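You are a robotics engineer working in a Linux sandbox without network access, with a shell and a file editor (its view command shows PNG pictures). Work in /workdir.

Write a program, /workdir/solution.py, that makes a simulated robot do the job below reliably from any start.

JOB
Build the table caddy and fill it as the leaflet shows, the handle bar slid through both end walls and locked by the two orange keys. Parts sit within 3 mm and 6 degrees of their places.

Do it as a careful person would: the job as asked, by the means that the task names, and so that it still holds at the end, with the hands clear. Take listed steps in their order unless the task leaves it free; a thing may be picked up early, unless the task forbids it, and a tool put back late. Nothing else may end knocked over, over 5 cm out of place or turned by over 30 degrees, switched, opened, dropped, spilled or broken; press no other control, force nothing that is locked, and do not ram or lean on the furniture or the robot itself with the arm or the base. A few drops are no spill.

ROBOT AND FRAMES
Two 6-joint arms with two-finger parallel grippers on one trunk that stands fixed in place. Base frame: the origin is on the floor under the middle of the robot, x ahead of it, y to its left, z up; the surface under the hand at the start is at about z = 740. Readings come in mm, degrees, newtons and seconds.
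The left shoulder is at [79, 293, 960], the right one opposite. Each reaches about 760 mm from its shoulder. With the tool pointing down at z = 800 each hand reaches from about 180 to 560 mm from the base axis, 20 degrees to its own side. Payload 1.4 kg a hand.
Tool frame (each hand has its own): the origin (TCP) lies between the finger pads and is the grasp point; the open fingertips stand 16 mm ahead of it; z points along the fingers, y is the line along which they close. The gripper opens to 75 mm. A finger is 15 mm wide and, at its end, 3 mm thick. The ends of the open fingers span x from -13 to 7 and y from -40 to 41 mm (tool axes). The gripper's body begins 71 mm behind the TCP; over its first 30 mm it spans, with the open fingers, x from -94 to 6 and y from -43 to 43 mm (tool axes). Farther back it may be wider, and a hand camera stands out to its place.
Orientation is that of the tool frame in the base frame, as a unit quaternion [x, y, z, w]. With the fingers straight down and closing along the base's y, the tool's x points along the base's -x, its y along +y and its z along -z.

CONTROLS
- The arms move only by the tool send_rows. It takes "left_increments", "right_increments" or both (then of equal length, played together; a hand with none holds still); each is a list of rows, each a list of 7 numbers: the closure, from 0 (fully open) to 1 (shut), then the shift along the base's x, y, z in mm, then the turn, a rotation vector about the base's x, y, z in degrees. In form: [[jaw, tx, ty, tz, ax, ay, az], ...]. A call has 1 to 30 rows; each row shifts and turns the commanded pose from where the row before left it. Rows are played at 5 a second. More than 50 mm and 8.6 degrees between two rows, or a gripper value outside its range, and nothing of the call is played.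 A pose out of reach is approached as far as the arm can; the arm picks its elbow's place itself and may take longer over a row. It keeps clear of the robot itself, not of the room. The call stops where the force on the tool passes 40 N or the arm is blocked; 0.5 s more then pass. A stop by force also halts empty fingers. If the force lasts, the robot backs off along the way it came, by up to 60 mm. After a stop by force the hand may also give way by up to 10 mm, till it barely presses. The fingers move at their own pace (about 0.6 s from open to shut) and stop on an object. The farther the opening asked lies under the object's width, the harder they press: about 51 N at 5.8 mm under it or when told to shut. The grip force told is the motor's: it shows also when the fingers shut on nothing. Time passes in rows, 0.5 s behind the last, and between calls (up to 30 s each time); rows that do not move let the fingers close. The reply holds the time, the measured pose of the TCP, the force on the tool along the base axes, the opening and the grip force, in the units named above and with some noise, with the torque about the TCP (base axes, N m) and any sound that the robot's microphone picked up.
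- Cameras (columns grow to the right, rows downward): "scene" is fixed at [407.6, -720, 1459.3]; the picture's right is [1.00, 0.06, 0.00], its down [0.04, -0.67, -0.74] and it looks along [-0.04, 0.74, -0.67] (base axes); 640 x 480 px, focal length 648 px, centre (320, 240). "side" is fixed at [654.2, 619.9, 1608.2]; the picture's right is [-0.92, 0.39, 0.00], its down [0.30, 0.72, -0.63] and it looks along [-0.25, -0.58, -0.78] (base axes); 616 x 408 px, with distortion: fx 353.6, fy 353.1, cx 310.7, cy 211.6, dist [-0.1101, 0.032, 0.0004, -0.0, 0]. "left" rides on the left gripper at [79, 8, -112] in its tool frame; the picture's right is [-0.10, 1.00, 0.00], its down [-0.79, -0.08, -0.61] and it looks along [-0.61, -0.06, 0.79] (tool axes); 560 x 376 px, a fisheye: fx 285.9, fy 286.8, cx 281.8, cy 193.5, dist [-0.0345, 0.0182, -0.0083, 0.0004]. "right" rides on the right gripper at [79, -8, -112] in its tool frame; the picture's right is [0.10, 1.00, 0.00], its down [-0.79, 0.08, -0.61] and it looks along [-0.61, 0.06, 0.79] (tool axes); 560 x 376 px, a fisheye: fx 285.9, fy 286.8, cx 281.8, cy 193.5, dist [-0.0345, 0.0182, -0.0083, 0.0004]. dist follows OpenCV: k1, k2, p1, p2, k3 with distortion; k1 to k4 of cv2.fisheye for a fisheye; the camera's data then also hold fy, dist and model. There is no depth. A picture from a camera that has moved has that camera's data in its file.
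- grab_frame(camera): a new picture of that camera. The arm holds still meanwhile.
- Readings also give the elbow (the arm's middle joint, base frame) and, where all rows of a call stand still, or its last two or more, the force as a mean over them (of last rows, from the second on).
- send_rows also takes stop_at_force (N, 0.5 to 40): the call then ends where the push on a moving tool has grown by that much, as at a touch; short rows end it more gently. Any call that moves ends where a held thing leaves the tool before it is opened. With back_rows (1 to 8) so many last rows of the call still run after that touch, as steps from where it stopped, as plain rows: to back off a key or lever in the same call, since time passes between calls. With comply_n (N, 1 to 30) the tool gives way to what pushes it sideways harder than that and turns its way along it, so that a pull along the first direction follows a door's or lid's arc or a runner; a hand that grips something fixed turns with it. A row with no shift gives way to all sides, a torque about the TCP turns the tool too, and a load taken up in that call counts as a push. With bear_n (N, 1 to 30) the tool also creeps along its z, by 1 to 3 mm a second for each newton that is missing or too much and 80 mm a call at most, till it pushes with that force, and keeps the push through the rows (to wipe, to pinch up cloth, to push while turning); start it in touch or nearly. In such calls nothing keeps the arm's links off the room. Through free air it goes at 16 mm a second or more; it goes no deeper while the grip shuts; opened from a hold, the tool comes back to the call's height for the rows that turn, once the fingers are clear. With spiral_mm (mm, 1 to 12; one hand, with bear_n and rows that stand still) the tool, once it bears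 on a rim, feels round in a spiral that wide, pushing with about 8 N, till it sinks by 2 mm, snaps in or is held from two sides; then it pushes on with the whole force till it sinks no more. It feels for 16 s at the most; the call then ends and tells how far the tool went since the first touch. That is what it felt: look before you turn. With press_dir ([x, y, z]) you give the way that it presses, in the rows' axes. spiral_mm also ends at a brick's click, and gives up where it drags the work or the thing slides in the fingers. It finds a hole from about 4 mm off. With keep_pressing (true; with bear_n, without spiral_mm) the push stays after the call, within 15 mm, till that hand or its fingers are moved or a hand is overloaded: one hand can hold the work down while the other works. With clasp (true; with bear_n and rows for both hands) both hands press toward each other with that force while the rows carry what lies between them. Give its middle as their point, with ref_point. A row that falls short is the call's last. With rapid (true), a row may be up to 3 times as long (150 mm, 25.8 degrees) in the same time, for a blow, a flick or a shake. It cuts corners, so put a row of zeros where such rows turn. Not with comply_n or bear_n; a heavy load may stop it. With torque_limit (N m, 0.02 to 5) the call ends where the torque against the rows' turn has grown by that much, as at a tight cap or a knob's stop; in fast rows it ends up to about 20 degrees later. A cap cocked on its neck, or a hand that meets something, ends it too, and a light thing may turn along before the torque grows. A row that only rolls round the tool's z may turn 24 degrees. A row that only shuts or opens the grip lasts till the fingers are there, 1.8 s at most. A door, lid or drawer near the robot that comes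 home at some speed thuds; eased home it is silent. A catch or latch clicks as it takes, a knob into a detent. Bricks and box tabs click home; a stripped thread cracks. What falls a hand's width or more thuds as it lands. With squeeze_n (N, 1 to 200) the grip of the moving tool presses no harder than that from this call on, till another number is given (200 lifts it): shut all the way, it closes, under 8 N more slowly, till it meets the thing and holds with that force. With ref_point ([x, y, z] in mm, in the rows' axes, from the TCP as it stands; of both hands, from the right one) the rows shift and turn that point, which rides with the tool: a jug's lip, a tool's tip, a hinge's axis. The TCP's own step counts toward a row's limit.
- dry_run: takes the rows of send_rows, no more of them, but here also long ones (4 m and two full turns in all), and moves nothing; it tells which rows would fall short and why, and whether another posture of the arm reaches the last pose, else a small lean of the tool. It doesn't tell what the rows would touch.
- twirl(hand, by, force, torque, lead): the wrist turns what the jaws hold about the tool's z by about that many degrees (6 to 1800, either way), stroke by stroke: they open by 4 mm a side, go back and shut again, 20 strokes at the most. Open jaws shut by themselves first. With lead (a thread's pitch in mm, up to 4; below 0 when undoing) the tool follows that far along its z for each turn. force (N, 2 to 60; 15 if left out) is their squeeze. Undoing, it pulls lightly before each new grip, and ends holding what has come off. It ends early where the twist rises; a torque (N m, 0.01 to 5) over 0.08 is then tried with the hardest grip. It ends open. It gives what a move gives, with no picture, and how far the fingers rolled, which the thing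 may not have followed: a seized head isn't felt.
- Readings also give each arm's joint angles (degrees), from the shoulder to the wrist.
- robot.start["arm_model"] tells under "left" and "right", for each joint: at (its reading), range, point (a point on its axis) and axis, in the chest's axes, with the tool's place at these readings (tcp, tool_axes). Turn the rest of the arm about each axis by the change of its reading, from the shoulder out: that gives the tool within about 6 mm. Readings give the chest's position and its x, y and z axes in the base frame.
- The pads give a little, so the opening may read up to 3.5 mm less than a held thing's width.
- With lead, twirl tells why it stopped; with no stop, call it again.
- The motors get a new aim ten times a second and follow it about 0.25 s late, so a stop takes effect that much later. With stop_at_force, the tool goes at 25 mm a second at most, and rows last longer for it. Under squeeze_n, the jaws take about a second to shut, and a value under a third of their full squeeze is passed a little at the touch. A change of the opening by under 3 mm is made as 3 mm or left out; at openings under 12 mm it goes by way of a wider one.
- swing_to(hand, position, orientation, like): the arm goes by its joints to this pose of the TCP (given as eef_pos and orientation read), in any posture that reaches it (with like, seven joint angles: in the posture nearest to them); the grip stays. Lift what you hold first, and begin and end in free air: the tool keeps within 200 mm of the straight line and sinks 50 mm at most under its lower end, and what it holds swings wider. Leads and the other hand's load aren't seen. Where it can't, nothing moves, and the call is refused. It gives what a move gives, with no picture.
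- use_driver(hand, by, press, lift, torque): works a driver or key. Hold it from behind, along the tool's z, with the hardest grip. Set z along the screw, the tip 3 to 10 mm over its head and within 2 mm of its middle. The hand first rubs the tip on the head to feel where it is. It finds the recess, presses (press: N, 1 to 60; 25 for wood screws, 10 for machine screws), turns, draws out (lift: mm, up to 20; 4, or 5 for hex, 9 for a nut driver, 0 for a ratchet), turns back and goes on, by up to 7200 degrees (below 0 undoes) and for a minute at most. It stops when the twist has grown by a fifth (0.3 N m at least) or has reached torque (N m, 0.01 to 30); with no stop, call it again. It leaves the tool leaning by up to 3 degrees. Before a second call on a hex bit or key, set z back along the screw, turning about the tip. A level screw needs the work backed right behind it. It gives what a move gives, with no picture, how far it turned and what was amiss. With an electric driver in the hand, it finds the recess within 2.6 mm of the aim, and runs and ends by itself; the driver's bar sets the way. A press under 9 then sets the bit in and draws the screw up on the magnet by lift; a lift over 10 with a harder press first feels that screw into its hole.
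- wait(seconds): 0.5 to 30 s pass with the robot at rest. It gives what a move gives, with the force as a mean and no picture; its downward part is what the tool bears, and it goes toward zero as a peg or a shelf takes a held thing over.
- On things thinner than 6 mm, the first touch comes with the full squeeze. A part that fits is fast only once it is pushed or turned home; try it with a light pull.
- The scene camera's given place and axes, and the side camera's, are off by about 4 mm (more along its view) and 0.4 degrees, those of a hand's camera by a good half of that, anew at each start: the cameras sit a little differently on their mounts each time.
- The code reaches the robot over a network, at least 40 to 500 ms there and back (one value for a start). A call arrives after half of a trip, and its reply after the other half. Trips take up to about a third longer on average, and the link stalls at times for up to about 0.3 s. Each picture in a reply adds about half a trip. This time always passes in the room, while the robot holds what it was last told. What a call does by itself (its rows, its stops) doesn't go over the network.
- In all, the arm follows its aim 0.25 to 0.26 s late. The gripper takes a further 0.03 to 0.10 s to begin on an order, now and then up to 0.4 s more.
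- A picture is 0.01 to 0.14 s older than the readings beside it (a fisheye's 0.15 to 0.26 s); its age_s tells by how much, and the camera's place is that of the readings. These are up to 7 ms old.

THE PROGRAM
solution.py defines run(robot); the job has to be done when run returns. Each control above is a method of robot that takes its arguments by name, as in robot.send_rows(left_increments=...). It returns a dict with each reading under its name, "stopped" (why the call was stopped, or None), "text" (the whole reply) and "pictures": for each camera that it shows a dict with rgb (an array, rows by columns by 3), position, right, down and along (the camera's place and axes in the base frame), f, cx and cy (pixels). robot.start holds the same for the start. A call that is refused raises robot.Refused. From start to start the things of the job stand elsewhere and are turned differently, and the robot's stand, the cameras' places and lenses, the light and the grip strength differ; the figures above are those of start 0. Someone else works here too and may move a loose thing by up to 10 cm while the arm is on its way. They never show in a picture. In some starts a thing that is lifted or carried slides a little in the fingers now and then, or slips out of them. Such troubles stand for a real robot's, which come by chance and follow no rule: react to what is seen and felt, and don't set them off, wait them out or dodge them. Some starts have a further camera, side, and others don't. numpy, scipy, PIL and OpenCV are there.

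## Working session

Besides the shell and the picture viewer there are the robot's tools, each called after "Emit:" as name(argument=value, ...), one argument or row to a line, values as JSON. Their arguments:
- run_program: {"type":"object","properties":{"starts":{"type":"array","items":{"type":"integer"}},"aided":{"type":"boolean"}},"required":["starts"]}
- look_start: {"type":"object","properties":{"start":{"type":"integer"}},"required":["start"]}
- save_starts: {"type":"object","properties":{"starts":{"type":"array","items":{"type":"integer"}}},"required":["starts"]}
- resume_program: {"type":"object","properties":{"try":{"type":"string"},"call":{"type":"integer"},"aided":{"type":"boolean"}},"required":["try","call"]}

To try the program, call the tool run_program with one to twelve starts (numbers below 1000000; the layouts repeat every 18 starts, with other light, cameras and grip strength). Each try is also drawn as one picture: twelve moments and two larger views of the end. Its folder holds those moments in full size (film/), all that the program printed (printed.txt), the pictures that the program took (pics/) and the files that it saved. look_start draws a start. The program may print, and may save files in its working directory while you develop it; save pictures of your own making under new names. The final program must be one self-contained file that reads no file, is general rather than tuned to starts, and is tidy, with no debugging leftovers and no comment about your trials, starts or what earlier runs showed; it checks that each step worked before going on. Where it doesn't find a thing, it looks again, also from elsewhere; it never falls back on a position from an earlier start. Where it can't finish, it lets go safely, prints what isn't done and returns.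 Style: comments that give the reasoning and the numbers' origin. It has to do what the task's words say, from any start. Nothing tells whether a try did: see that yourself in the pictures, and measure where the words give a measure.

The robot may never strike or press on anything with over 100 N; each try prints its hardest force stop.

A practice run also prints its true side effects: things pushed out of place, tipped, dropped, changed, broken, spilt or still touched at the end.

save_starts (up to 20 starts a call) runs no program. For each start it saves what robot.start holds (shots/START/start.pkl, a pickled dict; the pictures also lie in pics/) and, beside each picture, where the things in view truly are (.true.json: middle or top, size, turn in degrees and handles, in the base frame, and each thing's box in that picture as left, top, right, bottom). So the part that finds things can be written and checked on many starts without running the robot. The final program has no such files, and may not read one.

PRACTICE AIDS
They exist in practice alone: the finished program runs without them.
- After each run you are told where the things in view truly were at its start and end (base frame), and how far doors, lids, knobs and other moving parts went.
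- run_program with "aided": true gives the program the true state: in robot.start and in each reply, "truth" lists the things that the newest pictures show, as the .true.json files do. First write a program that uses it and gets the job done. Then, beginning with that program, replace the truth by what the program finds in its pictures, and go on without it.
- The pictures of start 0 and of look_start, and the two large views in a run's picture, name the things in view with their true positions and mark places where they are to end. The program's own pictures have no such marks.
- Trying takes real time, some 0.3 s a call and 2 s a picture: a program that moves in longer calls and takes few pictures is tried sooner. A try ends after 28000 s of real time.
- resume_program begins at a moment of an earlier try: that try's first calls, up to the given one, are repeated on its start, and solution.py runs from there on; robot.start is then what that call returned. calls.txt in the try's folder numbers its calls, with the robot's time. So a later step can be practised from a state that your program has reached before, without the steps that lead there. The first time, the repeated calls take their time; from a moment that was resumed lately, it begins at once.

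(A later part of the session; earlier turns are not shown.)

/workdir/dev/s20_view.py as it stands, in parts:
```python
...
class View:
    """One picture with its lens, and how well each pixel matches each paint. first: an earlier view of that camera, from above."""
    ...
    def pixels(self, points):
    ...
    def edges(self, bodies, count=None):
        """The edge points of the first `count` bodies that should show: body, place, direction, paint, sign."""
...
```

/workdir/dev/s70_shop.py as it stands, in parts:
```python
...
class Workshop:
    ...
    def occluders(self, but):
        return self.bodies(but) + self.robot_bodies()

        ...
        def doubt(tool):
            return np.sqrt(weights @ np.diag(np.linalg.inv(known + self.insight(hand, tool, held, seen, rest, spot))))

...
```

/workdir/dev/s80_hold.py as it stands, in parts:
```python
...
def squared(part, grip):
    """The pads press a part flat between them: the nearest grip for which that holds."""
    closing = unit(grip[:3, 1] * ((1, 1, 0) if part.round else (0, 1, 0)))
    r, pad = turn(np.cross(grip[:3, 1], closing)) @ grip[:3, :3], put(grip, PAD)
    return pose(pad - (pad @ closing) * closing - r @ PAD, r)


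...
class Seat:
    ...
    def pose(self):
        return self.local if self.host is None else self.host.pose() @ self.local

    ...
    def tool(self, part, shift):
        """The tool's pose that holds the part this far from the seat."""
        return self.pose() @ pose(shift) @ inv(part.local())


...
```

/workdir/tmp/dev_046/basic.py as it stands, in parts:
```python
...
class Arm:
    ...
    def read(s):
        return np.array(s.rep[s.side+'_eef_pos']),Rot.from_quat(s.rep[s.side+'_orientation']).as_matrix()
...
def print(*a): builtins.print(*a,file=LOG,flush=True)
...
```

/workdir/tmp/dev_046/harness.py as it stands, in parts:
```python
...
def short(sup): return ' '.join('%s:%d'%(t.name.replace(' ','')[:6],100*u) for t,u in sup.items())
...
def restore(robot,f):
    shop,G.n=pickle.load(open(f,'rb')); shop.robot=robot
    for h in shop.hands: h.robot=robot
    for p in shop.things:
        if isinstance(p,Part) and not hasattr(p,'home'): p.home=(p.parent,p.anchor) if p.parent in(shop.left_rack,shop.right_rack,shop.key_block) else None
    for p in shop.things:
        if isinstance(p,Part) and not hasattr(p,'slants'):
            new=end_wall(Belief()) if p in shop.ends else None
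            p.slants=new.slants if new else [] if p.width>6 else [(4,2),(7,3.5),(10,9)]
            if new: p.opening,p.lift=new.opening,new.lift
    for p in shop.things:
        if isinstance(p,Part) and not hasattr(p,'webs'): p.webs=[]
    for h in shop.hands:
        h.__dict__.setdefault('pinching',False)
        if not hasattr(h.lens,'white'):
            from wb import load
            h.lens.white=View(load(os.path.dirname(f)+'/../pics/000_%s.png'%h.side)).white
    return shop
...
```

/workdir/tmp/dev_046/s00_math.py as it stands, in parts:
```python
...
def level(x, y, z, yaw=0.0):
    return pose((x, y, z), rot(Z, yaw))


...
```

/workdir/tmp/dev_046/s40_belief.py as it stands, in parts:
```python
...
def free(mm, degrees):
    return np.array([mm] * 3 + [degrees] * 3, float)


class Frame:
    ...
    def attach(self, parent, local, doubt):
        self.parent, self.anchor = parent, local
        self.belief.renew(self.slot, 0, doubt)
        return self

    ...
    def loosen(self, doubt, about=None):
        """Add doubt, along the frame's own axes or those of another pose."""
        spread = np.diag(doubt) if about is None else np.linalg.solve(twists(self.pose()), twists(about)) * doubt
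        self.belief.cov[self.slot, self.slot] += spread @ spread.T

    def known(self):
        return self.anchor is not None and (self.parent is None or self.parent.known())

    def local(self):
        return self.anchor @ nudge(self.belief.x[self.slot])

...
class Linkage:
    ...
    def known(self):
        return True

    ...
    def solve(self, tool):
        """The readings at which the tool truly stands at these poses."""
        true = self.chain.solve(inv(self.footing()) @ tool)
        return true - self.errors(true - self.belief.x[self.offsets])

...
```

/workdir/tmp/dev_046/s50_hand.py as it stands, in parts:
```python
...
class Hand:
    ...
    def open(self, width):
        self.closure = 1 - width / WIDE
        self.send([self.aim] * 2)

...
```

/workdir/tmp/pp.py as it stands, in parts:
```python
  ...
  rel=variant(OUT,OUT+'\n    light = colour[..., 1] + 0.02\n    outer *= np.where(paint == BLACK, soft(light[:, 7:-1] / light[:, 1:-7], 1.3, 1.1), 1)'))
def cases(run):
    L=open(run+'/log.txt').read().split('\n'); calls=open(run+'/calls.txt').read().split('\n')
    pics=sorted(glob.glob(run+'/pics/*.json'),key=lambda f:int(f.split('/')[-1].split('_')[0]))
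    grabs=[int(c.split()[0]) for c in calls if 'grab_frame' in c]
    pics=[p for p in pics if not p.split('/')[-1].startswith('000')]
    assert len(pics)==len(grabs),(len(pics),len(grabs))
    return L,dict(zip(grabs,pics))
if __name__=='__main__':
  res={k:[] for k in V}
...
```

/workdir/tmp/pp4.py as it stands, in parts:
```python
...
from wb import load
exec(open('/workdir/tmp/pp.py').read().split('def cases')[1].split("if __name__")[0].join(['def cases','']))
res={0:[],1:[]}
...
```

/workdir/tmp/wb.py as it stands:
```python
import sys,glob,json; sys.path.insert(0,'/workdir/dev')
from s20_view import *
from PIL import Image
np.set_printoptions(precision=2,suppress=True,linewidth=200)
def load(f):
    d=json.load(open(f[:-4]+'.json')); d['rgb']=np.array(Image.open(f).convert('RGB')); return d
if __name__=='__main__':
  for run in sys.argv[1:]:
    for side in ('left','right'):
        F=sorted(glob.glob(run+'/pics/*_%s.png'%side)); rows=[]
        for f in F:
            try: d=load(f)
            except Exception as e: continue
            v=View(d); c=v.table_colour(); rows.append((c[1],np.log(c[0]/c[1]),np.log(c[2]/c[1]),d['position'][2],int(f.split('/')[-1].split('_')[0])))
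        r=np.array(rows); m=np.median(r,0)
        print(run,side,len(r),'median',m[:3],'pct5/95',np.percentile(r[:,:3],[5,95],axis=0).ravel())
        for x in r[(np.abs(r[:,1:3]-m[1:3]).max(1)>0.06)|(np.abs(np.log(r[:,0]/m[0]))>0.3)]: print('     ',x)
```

```bash
cd /workdir; cat dev/s20_view.py dev/s25_find.py
```

```text
from s10_shapes import *

# ---------------------------------------------------------------- pictures and edges

TABLE = 740.0
# Which blend of red, green and blue falls across an edge: greenness, yellowness, brightness. The first
# two are nil for both the cut edges and the table, so a thin strip of cut edge doesn't mislead them.
SIGNS = np.float32([(-1, 1, 0), (1, 0, -1), (1 / 3, 1 / 3, 1 / 3)])


def soft(value, none, full):
    return np.clip((value - none) / (full - none), 0, 1)


class View:
    """One picture with its lens, and how well each pixel matches each paint. first: an earlier view of that camera, from above."""

    def __init__(self, picture, first=None):
        self.told = pose(picture["position"], Rotation.from_matrix(
            np.c_[picture["right"], picture["down"], picture["along"]]).as_matrix())
        self.pose = self.told
        self.focal = np.array([picture["f"], picture.get("fy", picture["f"])], float)
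        self.centre = np.array([picture["cx"], picture["cy"]], float)
        self.dist = np.r_[picture.get("dist", []), np.zeros(5)][:5]
        self.fisheye = picture.get("model") == "fisheye"
        self.raw = np.asarray(picture["rgb"])[..., :3].astype(np.float32)
        self.size = np.array(self.raw.shape[1::-1])
        self.shown = {}   # for each thing that was fitted, how many of its edge points should show
        self.fitted = []   # dev
        self.white = self.table_colour()
        if first is not None:   # from low down the table may be hidden or in shadow; the camera's tint and exposure hardly change
            self.white = first.white * max(self.white[1] / first.white[1], 0.85)
        self.judge_colours()

    def pixels(self, points):
        p = (np.asarray(points, float) - self.pose[:3, 3]) @ self.pose[:3, :3]
        k = self.dist
        if self.fisheye:
            radius = np.hypot(p[..., 0], p[..., 1]) + 1e-9
            angle = np.arctan2(radius, p[..., 2])
            a2 = np.minimum(angle, 1.3) ** 2
            flat = p[..., :2] * (angle * (1 + a2 * (k[0] + a2 * (k[1] + a2 * (k[2] + a2 * k[3])))) / radius)[..., None]
        else:
            flat = p[..., :2] / np.maximum(p[..., 2:], 1e-3)
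            r2 = np.minimum(np.sum(flat ** 2, -1, keepdims=True), 1.5)
            flat = flat * (1 + r2 * (k[0] + r2 * (k[1] + r2 * k[4])))
        return flat * self.focal + self.centre

    def rays(self, pixels):
        flat = (np.asarray(pixels, float) - self.centre) / self.focal
        seen = np.linalg.norm(flat, axis=-1, keepdims=True) + 1e-9
        a, k = seen, self.dist
        for _ in range(5):
            a2 = a * a
            a = seen / (1 + a2 * (k[0] + a2 * (k[1] + a2 * ((k[2] + a2 * k[3]) if self.fisheye else k[4]))))
        angle = a if self.fisheye else np.arctan(a)
        return np.concatenate([flat / seen * np.sin(angle), np.cos(angle)], -1) @ self.pose[:3, :3].T

    def inside(self, pixels, margin=4):
        # a fisheye's picture ends in a circle of about 300 px
        return (np.all((pixels > margin) & (pixels < self.size - 1 - margin), -1)
                & (np.linalg.norm(pixels - self.centre, axis=-1) < (290 if self.fisheye else 1e4)))

    def table_colour(self):
        """The brightest and bluest third of what lies where the table should be: wood and floor are yellower."""
        spots = self.pixels(np.stack(np.meshgrid(np.arange(290, 640, 5.0), np.arange(-450, 450, 5.0), TABLE), -1).reshape(-1, 3))
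        spots = np.int32(spots[self.inside(spots)])
        colours = (self.raw[spots[:, 1], spots[:, 0]] if len(spots) > 100 else self.raw[::4, ::4].reshape(-1, 3)) + 1
        pale = colours.min(1)
        return np.median(colours[pale >= np.percentile(pale, 70)], 0)

    def judge_colours(self):
        self.image = self.raw / np.float32(self.white)
        red, green, blue = cv2.split(cv2.GaussianBlur(self.image, (0, 0), 0.6) + 0.02)
        self.warm, self.cool, self.bright = warm, cool, bright = np.log(red / green), np.log(blue / green), green
        neutral = soft(np.abs(warm), 0.25, 0.15) * soft(np.abs(cool), 0.25, 0.15)
        self.match = np.zeros((HIDDEN + 1,) + green.shape, np.float32)
        self.match[GREEN] = soft(warm, -0.1, -0.3)
        self.match[WOOD] = soft(cool, -0.2, -0.35) * soft(warm, -0.05, 0.05) * soft(warm, 0.5, 0.35) * soft(bright, 0.1, 0.18)
        self.match[ORANGE] = soft(cool, -0.3, -0.5) * soft(warm, 0.3, 0.45) * soft(bright, 0.06, 0.12)
        self.match[GREY] = neutral * soft(bright, 0.12, 0.2) * soft(bright, 0.75, 0.6)
        self.match[CUT] = soft(bright, 0.36, 0.24) * soft(warm, -0.2, -0.05)
        self.match[RED] = soft(warm, 0.5, 0.8) * soft(cool, -0.45, -0.3)
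        self.match[YELLOW] = soft(cool, -0.6, -0.9) * soft(warm, 0.55, 0.4) * soft(warm, -0.1, 0.0)
        # The table is dark too in the arms' shadow, so black is what is darker than its surroundings.
        around = np.clip(cv2.blur(cv2.dilate(cv2.blur(bright, (5, 5)), np.ones((21, 21))), (15, 15)), 0.45, 0.76)
        self.match[BLACK] = soft(np.abs(warm), 0.35, 0.25) * soft(np.abs(cool), 0.4, 0.3) * soft(bright / around, 0.72, 0.55)
        self.match[WHITE] = neutral * soft(bright, 0.3, 0.45)

    def prepare_search(self, robot):
        """Mark what the robot's bodies leave in sight, and how clearly each pixel lies on an edge, and of which direction."""
        clear = np.isinf(self.render(robot)[0]) & self.inside(np.stack(np.meshgrid(*map(np.arange, self.size)), -1), 0)
        self.clear = cv2.erode(np.uint8(clear), np.ones((9, 9)))[None]
        smooth = cv2.GaussianBlur(self.image, (0, 0), 1.0)
        dx, dy = (cv2.Sobel(smooth, cv2.CV_32F, *order) / 8 for order in ((1, 0), (0, 1)))
        power = np.mean(dx * dx + dy * dy, 2)
        power += 6 * np.percentile(power[self.clear[0] > 0], 25) + 0.002 ** 2   # an edge has to stand out of the grain
        self.grain = np.array([cv2.GaussianBlur(np.mean(part, 2) / power, (0, 0), 0.8) for part in (dx * dx - dy * dy, 2 * dx * dy)])

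    def sees(self, pixels):
        return self.lookup(self.clear, 0, pixels) * self.inside(pixels, 1)

    def edge_evidence(self, points, along):
        """From -1 to 1: whether an edge runs through each point in that direction; and whether the point is in sight."""
        at = self.pixels(points)
        u, v = np.moveaxis(unit(self.pixels(points + along) - at), -1, 0)
        return self.lookup(self.grain, 0, at) * (v * v - u * u) - self.lookup(self.grain, 1, at) * 2 * u * v, self.sees(at)

    def lookup(self, maps, which, pixels):
        cell = np.int32(np.clip(pixels + 0.5, 0, self.size - 1))
        return maps[which, cell[..., 1], cell[..., 0]]

    def cast(self, bodies, rays):
        """Distance and paint of the nearest body along each ray."""
        far, paint = np.full(len(rays), np.inf), np.zeros(len(rays), int)
        for shape, place in bodies:
            back = inv(place @ shape.axes)
            distance, colour = shape.cast(put(back, self.pose[:3, 3]), rays @ back[:3, :3].T)
            nearer = distance < far
            far[nearer], paint[nearer] = distance[nearer], colour[nearer]
        return far, paint

    def render(self, bodies):
        """The same for the whole picture, in blocks of 4 px."""
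        grid = np.stack(np.meshgrid(*(np.arange(1.5, size + 1.5, 4) for size in self.size)), -1)
        return [np.kron(part.reshape(grid.shape[:2]), np.ones((4, 4)))[:self.size[1], :self.size[0]]
                for part in self.cast(bodies, self.rays(grid.reshape(-1, 2)))]

    def edges(self, bodies, count=None):
        """The edge points of the first `count` bodies that should show: body, place, direction, paint, sign."""
        eye, found = self.pose[:3, 3], [np.zeros((0, 11))]
        for index, (shape, place) in enumerate(bodies[:count]):
            if shape.marks is None:
                continue
            frame, marks = place @ shape.axes, shape.marks
            sight = unit(put(inv(frame), eye) - marks[:, :3])
            face, flank = np.sum(sight * marks[:, 6:9], 1), np.sum(sight * marks[:, 9:12], 1)
            outline = marks[:, 13] < 0
            shown = np.where(outline, face * flank < 0, (face > 0) | (flank > 0))
            paint = np.where(outline | (face > 0), marks[:, 12], CUT)
            # a step from the edge onto the face that shows
            inward = -np.where((face > 0)[:, None], marks[:, 9:12], marks[:, 6:9])
            found.append(np.c_[np.full(len(marks), index), put(frame, marks[:, :3]), marks[:, 3:6] @ frame[:3, :3].T,
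                               inward @ frame[:3, :3].T, paint][shown])
        found = np.vstack(found)
        found = found[self.inside(self.pixels(found[:, 1:4]))]
        points = found[:, 1:4]
        at = self.pixels(points)
        along = self.pixels(points + found[:, 4:7]) - at
        normal = unit(np.c_[along[:, 1], -along[:, 0]])
        normal *= -np.sign(np.sum(normal * (self.pixels(points + 0.1 * found[:, 7:10]) - at), 1))[:, None]
        probes = at + np.array([-0.4, -1.8, 0.6, 1.8])[:, None, None] * normal
        far, paints = (a.reshape(4, -1) for a in self.cast(bodies, self.rays(probes.reshape(-1, 2))))
        paint, distance = found[:, 10].astype(int), np.linalg.norm(points - eye, axis=1)
        clear = ((np.abs(far[0] - distance) < np.where(paint > CUT, 12, 6)) & (paints[0] == paint) & (paints[1] == paint)
                 & (far[2] > distance - 3) & (np.linalg.norm(along, axis=1) > 0.25)
                 & np.all((paints[2:] != paint) & (paints[2:] != HIDDEN), 0))
        sign = np.select([paint == GREEN, (paint == WOOD) | (paint == ORANGE), paint > CUT], [0, 1, -1], 2)
        sense = np.where((paint == CUT) | ((paint == GREY) & (paints[3] == NOTHING)), -1.0, 1.0)
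        clear &= (sign < 2) | ((paints[2] == paints[3]) & (np.isin(paints[3], (NOTHING, CUT)) | ((paints[3] == WOOD) & (paint == CUT))))
        return dict(body=found[clear, 0].astype(int), point=points[clear], at=at[clear], normal=normal[clear],
                    paint=paint[clear], sign=sign[clear], sense=sense[clear])

    def across(self, image, at, normal, steps):
        """Colours along a line across each edge; three lines side by side, against the grain of the picture."""
        line = np.float32(at[:, None] + steps[:, None] * normal[:, None])
        sideways = np.float32(np.c_[normal[:, 1], -normal[:, 0]])[:, None]
        return line, sum(cv2.remap(image, line + side * sideways, None, cv2.INTER_LINEAR, borderMode=cv2.BORDER_REPLICATE)
                         for side in (-0.8, 0, 0.8)) / 3

    def seek(self, edges, reach):
        """Search across each edge, `reach` px either way: the offset found and its trust (0..1)."""
        at, normal, paint = edges["at"], edges["normal"], edges["paint"][:, None]
        steps = np.arange(-np.ceil(reach) - 2, np.ceil(reach) + 2.1, 0.5)
        line, colour = self.across(self.image, at, normal, steps)
        change = (colour[:, 2:-6] + colour[:, 3:-5] - colour[:, 5:-3] - colour[:, 6:-2]) / 2
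        fall = np.where(edges["sign"][:, None] < 0, np.linalg.norm(change, axis=2) / 1.7,   # any change at a bottle's outline
                        np.sum(change * (SIGNS[edges["sign"]] * edges["sense"][:, None])[:, None], 2))
        match = self.lookup(self.match, paint, line)
        mirror = 0.5 * (paint == BLACK) * self.lookup(self.match, WHITE, line)   # the glossy black bottle mirrors the table near its outline
        inner = np.maximum(np.maximum(match[:, 1:-7], match[:, :-8]), mirror[:, 1:-7])
        outer = np.minimum(match[:, 7:-1], match[:, 8:]) * (paint != WHITE)
        trust = inner * (1 - 0.8 * outer) * soft(fall, 0.008, 0.04)
        trust[:, 1:-1] *= (fall[:, 1:-1] >= fall[:, :-2]) & (fall[:, 1:-1] > fall[:, 2:])
        trust[:, [0, -1]] = 0
        steps = steps[4:-4]
        best = np.clip(np.argmax(trust * np.sqrt(np.abs(fall)) * np.exp(-(steps / reach) ** 2), 1), 1, len(steps) - 2)
        rows = np.arange(len(at))
        before, peak, after = fall[rows, best - 1], fall[rows, best], fall[rows, best + 1]
        offset = steps[best] + 0.25 * np.clip((after - before) / np.maximum(2 * peak - before - after, 1e-6), -1, 1)
        offset += self.halfway(at + offset[:, None] * normal, normal, np.isin(edges["sign"], (0, 1))) * (paint[:, 0] != WHITE)
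        return offset, trust[rows, best] * self.inside(at + offset[:, None] * normal, 2)

    def halfway(self, at, normal, coloured):
        """Where the light is half the inner colour: a lens blurs linear light, which makes bright things look larger."""
        light = self.across(self.image ** 2, at, normal, np.arange(-2.5, 2.6, 0.5))[1]
        inner, outer = light[:, :2].mean(1), light[:, -2:].mean(1)
        share = np.sum(inner * outer, 1) / (np.sum(outer ** 2, 1) + 0.1 * np.sum(inner ** 2, 1) + 1e-9)
        key = inner - np.where(coloured, share, 1)[:, None] * outer
        part = np.sum((light[:, 2:-2] - outer[:, None]) * key[:, None], 2) / (np.sum((inner - outer) * key, 1)[:, None] + 1e-9)
        return np.clip((np.clip(part, 0, 1).sum(1) - 3.5) * 0.5, -0.8, 0.8)

    def slopes(self, points):
        """How far each point moves in the picture (px) for a twist of its body: points x 2 x 6."""
        at = self.pixels(points)
        push = np.stack([self.pixels(points + 0.1 * axis) - at for axis in (X, Y, Z)], 2) / 0.1
        return np.concatenate([push, np.cross(points[:, None], push)], 2)

    def hunt(self, edges, moves, spread, rng):
        """Random search, narrowing step by step, for where most edges have their paint inside and not outside.

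        moves: the points' shifts in the picture (points x 2 x causes) for one sigma of each cause; spread: their size in px."""
        pick = np.unique(np.int32(np.linspace(0, len(moves) - 1, 140)))
        at, out, paint = np.float32(edges["at"][pick]), np.float32(edges["normal"][pick]), edges["paint"][pick]
        moves = np.float32(moves[pick].reshape(-1, moves.shape[2]).T)
        # the steps shrink most along the causes that move the picture most
        power, ways = np.linalg.eigh(moves @ moves.T / len(pick))
        size = np.sqrt(np.maximum(power, 1e-9))
        tries, width = 1.3 * rng.standard_normal((int(np.clip(150 * spread, 400, 3000)), len(moves))), spread
        while True:
            spots = at + (np.float32(tries) @ moves).reshape(len(tries), -1, 2)
            score = -0.004 * np.sum(tries ** 2, 1)
            for probe in (1.5, np.clip(width / 3, 2.5, 7)):
                score += np.mean(self.lookup(self.match, paint, spots - probe * out)
                                 * (1 - self.lookup(self.match, paint, spots + probe * out)), 1) / 2
            best = tries[np.argsort(-score)[:20]]
            if width < 1.5:
                return best[0]
            width /= 1.8
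            steps = rng.standard_normal((500, len(moves))) * np.minimum(0.45 * width / size, 0.5) @ ways.T
            tries = np.vstack([best, best[np.int32(20 * rng.random(500) ** 2)] + steps])
from s20_view import *
from scipy import fft

# ---------------------------------------------------------------- searching the table

CELL = 3.5
AREA = np.stack(np.meshgrid(np.arange(170, 780, CELL), np.arange(-480, 660, CELL), indexing="ij"), -1)   # all that the arms reach


def peaks(score, count, apart):
    """Indices of the highest cells that lie at least `apart` cells from each other."""
    score, found = score.copy(), []
    for _ in range(count):
        i, j = np.unravel_index(np.argmax(score), score.shape)
        found.append((i, j))
        score[max(i - apart, 0):i + apart + 1, max(j - apart, 0):j + apart + 1] = -np.inf
    return found


def stencil(bodies):
    """Weighted points (x, y, z, paint, weight) for a stand and the sheets in it: each has its paint on it and not around it."""
    points, floor = [], put(bodies[0][1], (0, 0, bodies[0][0].high))[2]
    for shape, place in bodies:
        upright = shape.axes[2, 2] == 0
        inner = np.pad(shape.mask[::16, ::16], 6)   # cells of 2 mm
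        weights = inner / inner.sum()
        band = cv2.dilate(inner, cv2.getStructuringElement(cv2.MORPH_ELLIPSE, (11, 11))) - inner
        weights -= (0.3 if upright else 0.8) * band / band.sum()   # behind an upright sheet there may well be another
        rows, columns = np.nonzero(weights)
        spots = put(place @ shape.axes, np.c_[shape.box[0, :2] + 2 * (np.c_[columns, rows] - 6), np.full(len(rows), 0 if upright else shape.high)])
        shown = spots[:, 2] > floor - 0.1
        if upright:
            spots[:, 2] = floor + 7 + 14 * ((spots[:, 2] - floor) // 14)   # in layers
        points.append(np.c_[spots, np.full(len(spots), shape.paint), weights[rows, columns] / weights[inner > 0][shown[inner[rows, columns] > 0]].sum()][shown])
    return np.vstack(points) / (1, 1, 1, 1, len(bodies))


def stencil_guesses(views, bodies, allowed):
    """Where on the table each picture best matches these bodies: (score, view, pose), best first."""
    points = stencil(bodies)
    layers, layer = np.unique(points[:, 2:4], axis=0, return_inverse=True)
    size, yaws = (210, 360), np.arange(-180, 180, 7.5)   # AREA with a margin, so that nothing wraps round
    evidence = fft.rfft2(np.float32([[view.sees(at) * (view.lookup(view.match, int(paint), at) - 0.3) for height, paint in layers
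                                      for at in [view.pixels(np.dstack([AREA, np.full(allowed.shape, height)]))]] for view in views]), size)
    best, which = np.zeros((2, len(views)) + allowed.shape)
    for yaw in yaws:
        kernel = np.zeros((len(layers),) + size, np.float32)
        np.add.at(kernel, (layer, *np.int32(np.round(-points[:, :3] @ rot(Z, yaw)[:2].T / CELL)).T), points[:, 4])
        score = fft.irfft2(np.einsum("vlij,lij->vij", evidence, fft.rfft2(kernel)), size)[:, :allowed.shape[0], :allowed.shape[1]] * allowed
        which[score > best] = yaw
        best = np.maximum(best, score)
    return sorted([(scores[cell], view, level(*AREA[cell], 0, turns[cell])) for view, scores, turns in zip(views, best, which)
                   for cell in peaks(scores, 3, 10) if scores[cell] > 0.15], key=lambda guess: -guess[0])


def bottle_scores(views, shape, places, hiding):
    """How much each pose looks like this bottle's: edges along its outline and its paint within, over all views."""
    (radius, low), (_, high) = shape.profiles[0][1:3]
    cap = shape.profiles[1][1]
    # (radius, height, angle from the side that faces the camera, whether the edge runs upright)
    marks = np.array([(radius, z, side * 90, 1) for z in np.linspace(10, high - 4, 6) for side in (1, -1)]
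                     + [(radius, low, angle, 0) for angle in (-60, -35, -12, 12, 35, 60)]
                     + [(*cap, angle, 0) for angle in (-160, -125, -50, 0, 50, 125, 160)]
                     + [(*shape.profiles[1][0], angle, 0) for angle in (-45, 0, 45)])
    core = put_all(places, [(0, 0, 14), (0, 0, 55), (0, 0, cap[1] - 3), (11, 0, 35), (-11, 0, 35), (0, 11, 35), (0, -11, 35)])
    feet, axes, angles = places[:, None, :3, 3], places[:, None, :3, 2], np.radians(marks[:, 2:3])
    total, weight = np.zeros((2, len(places)))
    for view in views:
        toward = view.pose[:3, 3] - (feet + 40 * axes)[:, 0]
        sideways = unit(np.cross(axes, toward[:, None]))
        front = np.cross(sideways, axes) * np.sign(np.sum(axes * toward[:, None], 2, keepdims=True))   # seen from its foot, the far rim is the outline
        outward = np.cos(angles) * front + np.sin(angles) * sideways
        edge, seen = view.edge_evidence(feet + marks[:, :1] * outward + marks[:, 1:2] * axes,
                                        np.where(marks[:, 3:] > 0, axes, np.cross(axes, outward)))
        at = view.pixels(core)
        paint = np.sum(view.lookup(view.match, shape.paint, at) * view.sees(at), 1) / np.maximum(view.sees(at).sum(1), 1)
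        share = seen.mean(1) * np.minimum(1, 1.5 * view.focal[0] / np.linalg.norm(toward, axis=1))
        share *= view.cast(hiding, unit(-toward))[0] > np.linalg.norm(toward, axis=1)
        total += share * paint ** 2 * (np.sum(edge * seen, 1) / np.maximum(seen.sum(1), 1) + 0.25 * (shape.paint != WHITE))
        weight += share
    return total / (weight + 0.5)


def bottle_guesses(views, shape, allowed, hiding, count):
    middles = np.dstack([AREA, np.full(allowed.shape, TABLE + 45)])
    painted = [view.lookup(view.match, shape.paint, at) * view.sees(at) for view in views for at in [view.pixels(middles)]]
    worth, scores = allowed & (np.max(painted, 0) > 0.4), np.zeros(allowed.shape)
    feet = np.c_[AREA[worth], np.full(worth.sum(), TABLE), np.zeros((worth.sum(), 3))]
    scores[worth] = bottle_scores(views, shape, nudges(feet), hiding)
    return [(scores[cell], level(*AREA[cell], TABLE)) for cell in peaks(scores, count, 9)]


def plate_scorer(views, shape, known):
    """A score for poses of a sheet: how much of its face falls on its paint where the known bodies don't account for that."""
    rows, columns = np.nonzero(shape.mask)
    pick = np.random.default_rng(0).integers(len(rows), size=90)
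    face, maps = put(shape.axes, shape.box[0] * (1, 1, 0) + np.c_[columns, rows, 0 * rows][pick] / 8), []
    for view in views:
        far, paint = view.render(known)
        fresh = cv2.erode(np.uint8(paint != shape.paint), np.ones((5, 5))) * view.clear[0]
        maps.append(np.array([fresh * (view.match[shape.paint] - 0.4), far]))

    def score(places):
        points, total = put_all(places, face), 0
        for view, gain_and_depth in zip(views, maps):
            sight = points - view.pose[:3, 3]
            gain, depth = (view.lookup(gain_and_depth, which, at) for at in [view.pixels(points)] for which in (0, 1))
            facing = np.abs(np.sum(unit(sight[:, 0]) * (places[:, :3, :3] @ shape.axes[:3, 2]), 1))
            total = total + (facing + 0.1) * np.mean(gain * (depth > np.linalg.norm(sight, axis=2) - 8), 1)
        return total

    return score


def fallen_guesses(shape, score, likely, rng):
    """Poses in which a thing may have come to rest, best first: a random search near the first likely one, narrowed round its best finds."""
    count, middle = 60000, put(shape.axes, shape.box.mean(0))
    box = put(shape.axes, np.stack(np.meshgrid(*shape.box.T), -1).reshape(-1, 3)) - middle

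    def lowest(places):
        return (places[:, 2, :3] @ box.T).min(1) + places[:, 2, 3] - TABLE

    def spun(axis, degrees):
        return nudges(np.outer(degrees, np.r_[0, 0, 0, axis]))

    # Most lie flat on the table; others lean, stand, or lie on the base, a rack or something higher.
    lying = pose(r=rot(Y, 90)) if isinstance(shape, Bottle) else inv(shape.axes)
    tilts = rng.choice([0, 0, 0, 10, 10, 45], count) * rng.normal(0, 1, count)
    places = spun(X, tilts) @ spun(Z, rng.uniform(0, 360, count)) @ lying
    places[::10] = np.eye(4)
    places = spun(Z, rng.uniform(0, 360, count)) @ places
    places[:, :2, 3] = put(likely[0], middle)[:2] + rng.choice([40, 70, 110], (count, 1)) * rng.normal(0, 1, (count, 2))
    places[:, 2, 3] += rng.choice([0, 0, 0, 0, 0, 12, 18, 18, 40, 60, 90], count) - lowest(places)
    scores, seeds = np.concatenate([score(some @ pose(-middle)) for some in np.array_split(places, 30)]), []
    for place in places[np.argsort(-scores)[:600]]:
        if len(seeds) < 12 and all(np.linalg.norm(np.concatenate(gap(place, seed))) > 30 for seed in seeds):
            seeds.append(place)
    # most shapes look much the same end for end
    seeds = np.array(seeds + [seed @ inv(lying) @ level(x, 0, 0, 180) @ lying for seed in seeds[:3] for x in (0, -20)]
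                     + [place @ pose(middle) for place in likely])
    for size in np.geomspace(10, 0.7, 30):
        steps = rng.normal(0, size, (len(seeds), 100, 6)) * (rng.random((len(seeds), 100, 6)) < 0.5)
        steps[:, 0] = 0
        places = np.repeat(seeds, 100, 0) @ nudges(steps.reshape(-1, 6))
        places[:, 2, 3] -= np.minimum(lowest(places) + 3, 0)
        scores = score(places @ pose(-middle)).reshape(len(seeds), -1)
        seeds = places[100 * np.arange(len(seeds)) + scores.argmax(1)]
    scores = scores.max(1)
    return [seeds[i] @ pose(-middle) for i in np.argsort(-scores) if scores[i] > max(0.6 * scores.max(), 0.1)]


def table_front(views, before):
    """The x of the table's near edge: the line along y, at the table's height, on which all views show an edge."""
    xs = np.arange(130, before, 1.5)
    points = np.stack(np.meshgrid(xs, np.arange(-250, 400, 6.0), TABLE, indexing="ij"), -1)[:, :, 0]
    found = [view.edge_evidence(points, Y) for view in views]
    score = sum(np.sum(edge * seen, 1) for edge, seen in found) / (sum(seen.sum(1) for _, seen in found) + 40)
    return xs[np.argmax(score)], score.max()
```

```bash
cd /workdir; R=runs/047_start47; python - <<'E'
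import sys; sys.path[:0]=['/workdir/dev','/workdir/tmp']
import glob
calls=open('runs/047_start47/calls.txt').read().split('\n')
pics=sorted(glob.glob('runs/047_start47/pics/*.json'),key=lambda f:int(f.split('/')[-1].split('_')[0]))
grabs=[int(c.split()[0]) for c in calls if 'grab_frame' in c]
pics=[p for p in pics if not p.split('/')[-1].startswith('000')]
P=dict(zip(grabs,pics))
print([(k,P[k]) for k in (361,366,368,373,375,386,388)])
import cv2,numpy as np
ims=[cv2.resize(cv2.imread(P[k][:-5]+'.png'),None,fx=1.4,fy=1.4,interpolation=cv2.INTER_CUBIC) for k in (361,366,368,373)]
cv2.imwrite('tmp/m.png',np.vstack([np.hstack(ims[:2]),np.hstack(ims[2:])]))
E
```

```text
[(361, 'runs/047_start47/pics/403_left.json'), (366, 'runs/047_start47/pics/408_right.json'), (368, 'runs/047_start47/pics/410_left.json'), (373, 'runs/047_start47/pics/416_right.json'), (375, 'runs/047_start47/pics/418_left.json'), (386, 'runs/047_start47/pics/429_right.json'), (388, 'runs/047_start47/pics/431_left.json')]
```

View /workdir/tmp/m.png

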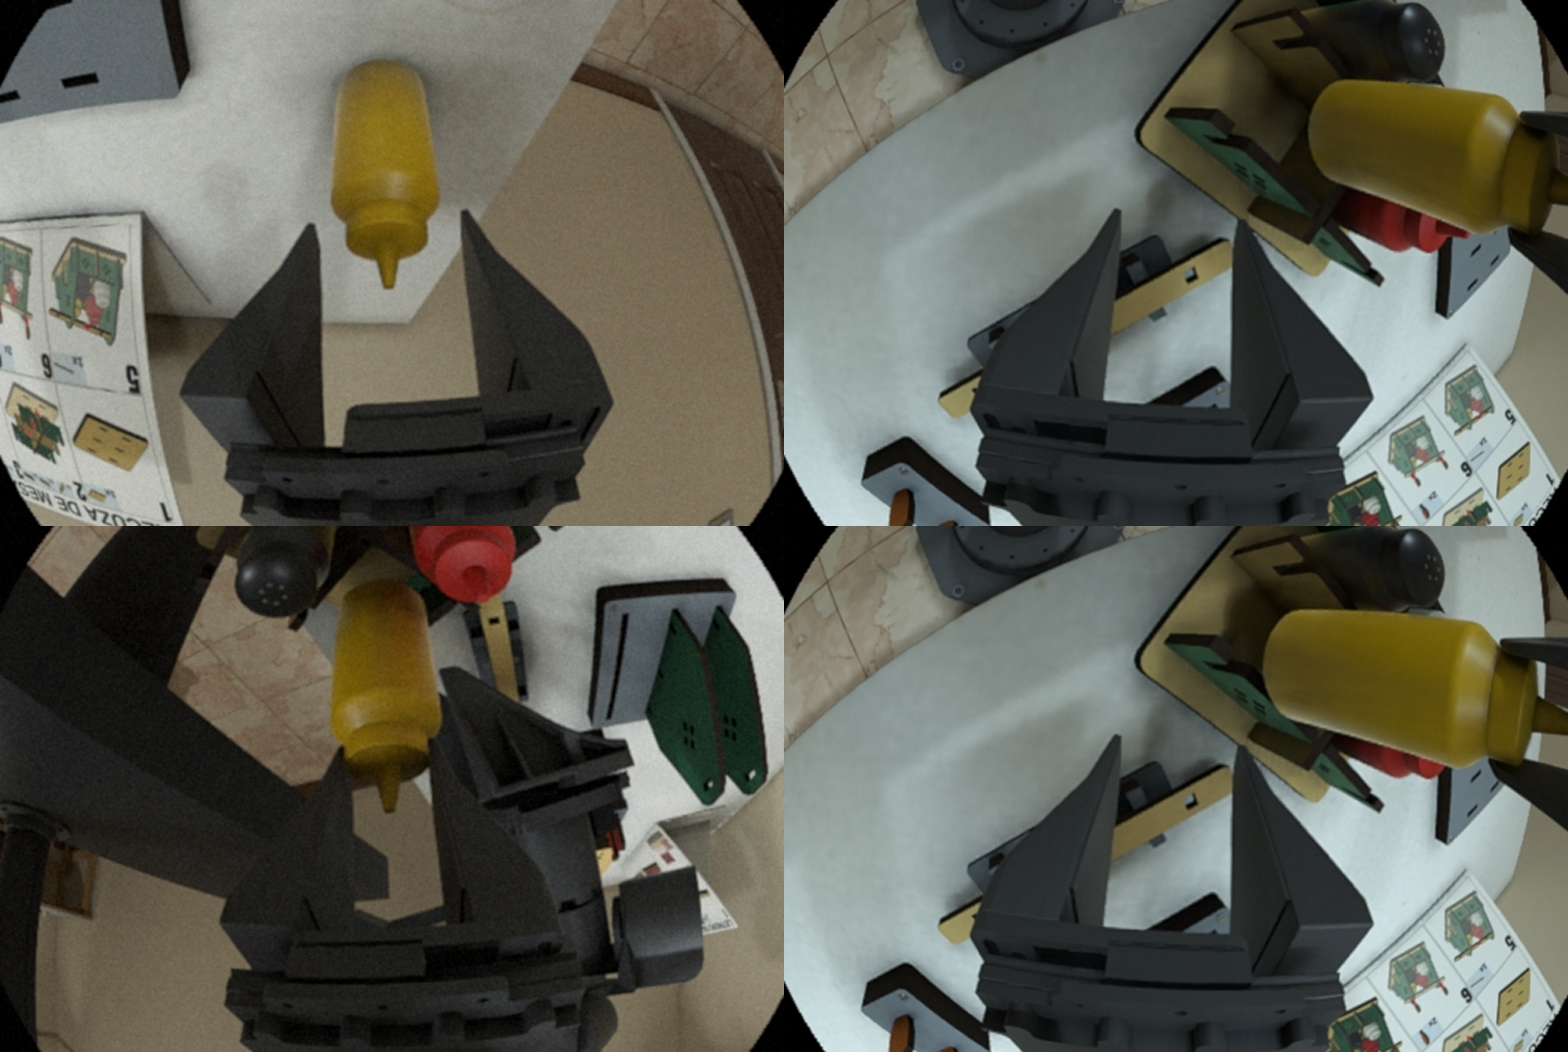

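```bash
cd /workdir; export OMP_NUM_THREADS=1; cat tmp/res.py; cat tmp/full.py; cat > tmp/pv.py <<'E'
"""offline: in-hand pose of the mustard in 047_start47"""
import sys,glob,json,pickle,copy; sys.path[:0]=['/workdir/dev','/workdir/tmp']
from harness import *
from wb import load
exec('def cases'+open('/workdir/tmp/pp.py').read().split('def cases')[1].split("if __name__")[0])
run='runs/047_start47'
L,P=cases(run)
first={s:View(load(run+'/pics/000_%s.png'%s)) for s in('left','right')}
def view(n):
    side='left' if 'left' in P[n] else 'right'
    return View(load(P[n][:-5]+'.png'),first[side]),side
def setarm(w,v,side):
    h=w.hands[side=='right']; h.q=h.chain.solve(v.told@inv(h.camera.anchor)); h.arm.read(h.q); h.tool.attach(h.arm,np.eye(4),free(.12,.06))
def fit(w,v,side,things=None):
    v=copy.copy(v); v.shown={}; v.fitted=[]; v.camera=w.hands[side=='right'].camera; v.pose=v.camera.pose()
    return w.belief.fit(v,v.camera,[t for t in things or w.things if t.known()],w.occluders),v
if __name__=='__main__':
  w,_=pickle.load(open(run+'/ck/354.pk','rb')); p=w.bottles[3]; h=w.hands[0]
  for n in (358,361):
    v,s=view(n); setarm(w,v,s); h.opening=54; sup,vv=fit(w,v,s); print(n,short(sup),p.pose()[:3,3],p.doubt(h.tool))
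  grip=squared(p,inv(p.pose())@h.pose()); print(grip[:3,3],grip[:3,2]); grip = level(0, 0, 0, 90 - np.degrees(np.arctan2(grip[1, 1], grip[0, 1]))) @ grip
  h.opening=30
  for a,b in ((366,368),(373,375),(386,388),(393,395)):
    va,sa=view(a); vb,sb=view(b); setarm(w,va,sa); setarm(w,vb,sb); p.anchor=None
    for v,s in((va,sa),(vb,sb)): fit(w,v,s)
    keep=w.belief.x.copy(),w.belief.cov.copy(); out=[]
    for piv in range(-50,51,10):
      for dx,dz in((0,0),(7,0),(-7,0),(0,7)):
        w.belief.x,w.belief.cov=keep[0].copy(),keep[1].copy()
        p.attach(h.tool,pose(PAD+(dx,0,dz),rot(Y,piv))@pose(-PAD)@inv(grip),EXACT).loosen(IN_HAND*(3,1,3,1,3,1),h.pose()@pose(PAD))
        for _ in range(2):
            s1=fit(w,va,sa,[p])[0].get(p,0); s2=fit(w,vb,sb,[p])[0].get(p,0)
        out.append((round(s1,2),round(s2,2),piv,dx,dz,np.concatenate(gap(pose(PAD),p.local()@grip@pose(PAD))),put(p.local(),(0,0,80.25))))
    out.sort(key=lambda o:-o[0]-o[1]); print(a)
    for o in out[:5]: print('  ',*o)
    w.belief.x,w.belief.cov=keep
E
time python tmp/pv.py
```

```text
import sys; sys.path.insert(0,'/workdir/dev')
from harness import *
CK={13:'/workdir/runs/032_start13/ck/560.pk',16:'/workdir/runs/032_start16/ck/545.pk'}
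@main
def run(robot):
    w=restore(robot,CK[start_no()]); del w.todo[0]
    while w.todo:
        w.persist(w.fit,*w.todo[0]); w.mark(w.todo[0][0].name); del w.todo[0]
    w.withdraw()
import sys; sys.path.insert(0,'/workdir/dev')
from harness import *
@main
def run(robot):
    B.run(robot)
358 leftra:100 mustar:52 [594.23 417.85 740.  ] [0.4  0.19 0.32 0.1  0.08 0.22]
361 leftra:100 mustar:47 [594.22 417.86 740.  ] [0.38 0.18 0.26 0.09 0.09 0.22]
[-4.38 -1.19 90.9 ] [ 0.44  0.12 -0.89]
366
   0.34 0.47 -10 0 7 [ 2.3  -0.   -1.94  0.16 -4.22 -0.04] [ 2.97 -0.01  9.67]
   0.3 0.49 -20 7 0 [ 2.48  0.02 -2.07  0.25 -4.62 -0.06] [3.13 0.02 9.54]
   0.55 0.13 10 -7 0 [ 6.3   0.07 -0.16  0.13 13.24 -0.07] [ 7.41  0.07 11.17]
   0.56 0.12 20 0 7 [ 6.19  0.09  0.82  0.08 15.24 -0.03] [ 7.36  0.09 12.11]
   0.56 0.12 30 7 0 [ 6.18  0.15  0.8   0.03 15.97 -0.  ] [ 7.36  0.15 12.08]
373
   0.23 0.55 -20 0 7 [ 0.47 -0.47 -0.9   1.58 -9.39 -0.38] [ 0.98 -0.51 10.76]
   0.47 0.22 0 0 0 [ 1.09  0.23  0.59 -0.01 12.45  0.01] [ 2.18  0.23 11.94]
   0.47 0.22 0 -7 0 [ 0.39  0.2   1.13  0.03 13.14 -0.02] [ 1.51  0.19 12.47]
   0.46 0.22 0 0 7 [ 0.96  0.23  0.84 -0.02 12.77  0.  ] [ 2.06  0.23 12.19]
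   0.27 0.4 -50 7 0 [ 11.76  -0.1   -2.21   0.05 -48.67  -0.02] [11.11 -0.1   9.4 ]
386
   0.38 0.61 30 7 0 [-0.76  0.03  2.6  -0.23 49.57  0.14] [ 0.93  0.04 13.02]
   0.38 0.59 50 -7 0 [-1.34 -0.05  3.03 -0.23 49.87  0.2 ] [ 0.35 -0.04 13.44]
   0.36 0.59 30 0 0 [-0.85  0.02  2.65 -0.21 49.55  0.15] [ 0.84  0.02 13.07]
   0.36 0.59 30 0 7 [-0.85  0.01  2.71 -0.22 49.55  0.15] [ 0.84  0.02 13.13]
   0.38 0.57 40 0 0 [-1.18 -0.    2.86 -0.21 49.59  0.16] [ 0.51  0.01 13.27]
393
   0.37 0.79 50 0 7 [-1.18 -0.06  3.88 -0.46 57.85  0.44] [ 0.55 -0.04 14.05]
   0.3 0.77 50 -7 0 [-1.05 -0.03  3.78 -0.46 57.53  0.38] [ 0.68 -0.01 13.96]
   0.24 0.79 50 0 0 [-0.49  0.1   3.3  -0.3  56.89  0.33] [ 1.24  0.12 13.49]
   0.21 0.77 50 7 0 [-0.5   0.11  3.19 -0.32 57.01  0.35] [ 1.23  0.12 13.38]
   0.14 0.71 40 0 7 [ 0.34  0.17  3.33  0.02 54.11 -0.08] [ 2.06  0.17 13.61]
real	0m45.255s
user	0m44.819s
sys	0m0.208s
```

```bash
cd /workdir; export OMP_NUM_THREADS=1; cat dev/tools.py; cat > tmp/pv2.py <<'E'
from pv import *
w,_=pickle.load(open(run+'/ck/354.pk','rb')); p=w.bottles[3]; h=w.hands[0]
ims=[]
def crop(v,vv,bodies):
    at=v.pixels(put(p.pose(),(0,0,50))); 
    e=vv.edges(bodies,1); S=4
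    x0,y0=np.int32(np.clip(at-(90,70),0,v.size-(180,140)))
    a=cv2.resize(np.uint8(np.clip(v.raw*1.5,0,255))[y0:y0+140,x0:x0+180,::-1],None,fx=S,fy=S,interpolation=cv2.INTER_CUBIC)
    for q in e['at']: cv2.circle(a,np.int32((q-(x0,y0)+.5)*S),2,(255,0,255),-1)
    m=cv2.resize(np.uint8(v.match[YELLOW]*255)[y0:y0+140,x0:x0+180],None,fx=S,fy=S,interpolation=cv2.INTER_NEAREST); m=np.dstack([m]*3)
    for q in e['at']: cv2.circle(m,np.int32((q-(x0,y0)+.5)*S),2,(255,0,255),-1)
    return np.hstack([a,m])
for n in (358,361):
    v,s=view(n); setarm(w,v,s); h.opening=54; sup,vv=fit(w,v,s)
ims.append(crop(vv,vv,[(p.shape,p.pose())]+w.occluders([p])))
grip=squared(p,inv(p.pose())@h.pose()); grip = level(0, 0, 0, 90 - np.degrees(np.arctan2(grip[1, 1], grip[0, 1]))) @ grip
h.opening=30
va,sa=view(366); vb,sb=view(368); setarm(w,va,sa); setarm(w,vb,sb); p.anchor=None
vs=[fit(w,v,s)[1] for v,s in((va,sa),(vb,sb))]
p.attach(h.tool,inv(grip),EXACT)
for v in vs: v.pose=v.camera.pose(); ims.append(crop(v,v,[(p.shape,p.pose())]+w.occluders([p])))
cv2.imwrite('tmp/m.png',np.vstack(ims))
E
cd /workdir; python tmp/pv2.py
```

```text
"""dev only: drawing"""
import pickle
from s20_view import *
def save(f,im): cv2.imwrite(f,np.ascontiguousarray(np.uint8(np.clip(im,0,255))[...,::-1]))
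def draw(v,s=2,crop=None,rot180=None,text=''):
    im=cv2.resize(np.uint8(255*(v.raw/255)**.8),None,fx=s,fy=s,interpolation=cv2.INTER_CUBIC)
    def P(p): return tuple(np.int32(np.round(((p+.5)*s-.5)*16)).tolist())
    for e in v.fitted:
        for i,p in enumerate(e['at']):
            c=(0,255,255) if e['found'][i] else (255,0,0) if e['trust'][i]<.3 else (255,0,255)
            cv2.circle(im,P(p),int(6*s),c,-1,cv2.LINE_AA,4)
    if v.fisheye if rot180 is None else rot180: im=np.ascontiguousarray(im[::-1,::-1])
    if crop: im=np.ascontiguousarray(im[int(crop[1]*s):int(crop[3]*s),int(crop[0]*s):int(crop[2]*s)])
    for i,t in enumerate(text.split('\n')): cv2.putText(im,t,(4,16+16*i),0,.5,(255,255,0),1,cv2.LINE_AA)
    return im
def mont(ims,n):
    h=max(i.shape[0] for i in ims); w=max(i.shape[1] for i in ims); M=np.zeros((h*((len(ims)+n-1)//n),w*n,3),np.uint8)
    for j,i in enumerate(ims): M[h*(j//n):h*(j//n)+i.shape[0],w*(j%n):w*(j%n)+i.shape[1]]=i
    return M
def rectify(v,T,ru,rv_,s=6):
    U,V=np.meshgrid(np.arange(ru[0],ru[1],1/s),np.arange(rv_[1],rv_[0],-1/s))
    uv=np.float32(v.pixels(put(T,np.stack([U,V,0*U],-1))))
    im=np.uint8(255*np.clip(cv2.remap(v.raw,uv,None,cv2.INTER_CUBIC)/255,0,1)**.75)
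    for a in range(int(np.ceil(ru[0]/5))*5,int(ru[1]),5):
        x=int(round((a-ru[0])*s))
        if a%10==0: cv2.putText(im,str(a),(x-8,12),0,0.4,(255,0,255),1)
        for b in range(int(np.ceil(rv_[0]/5))*5,int(rv_[1]),5):
            y=int(round((rv_[1]-b)*s)); cv2.circle(im,(x,y),1 if a%10==0 and b%10==0 else 0,(0,255,255),-1)
    for b in range(int(np.ceil(rv_[0]/10))*10,int(rv_[1]),10):
        y=int(round((rv_[1]-b)*s)); cv2.putText(im,str(b),(2,y+4),0,0.4,(255,0,255),1)
    return im
```

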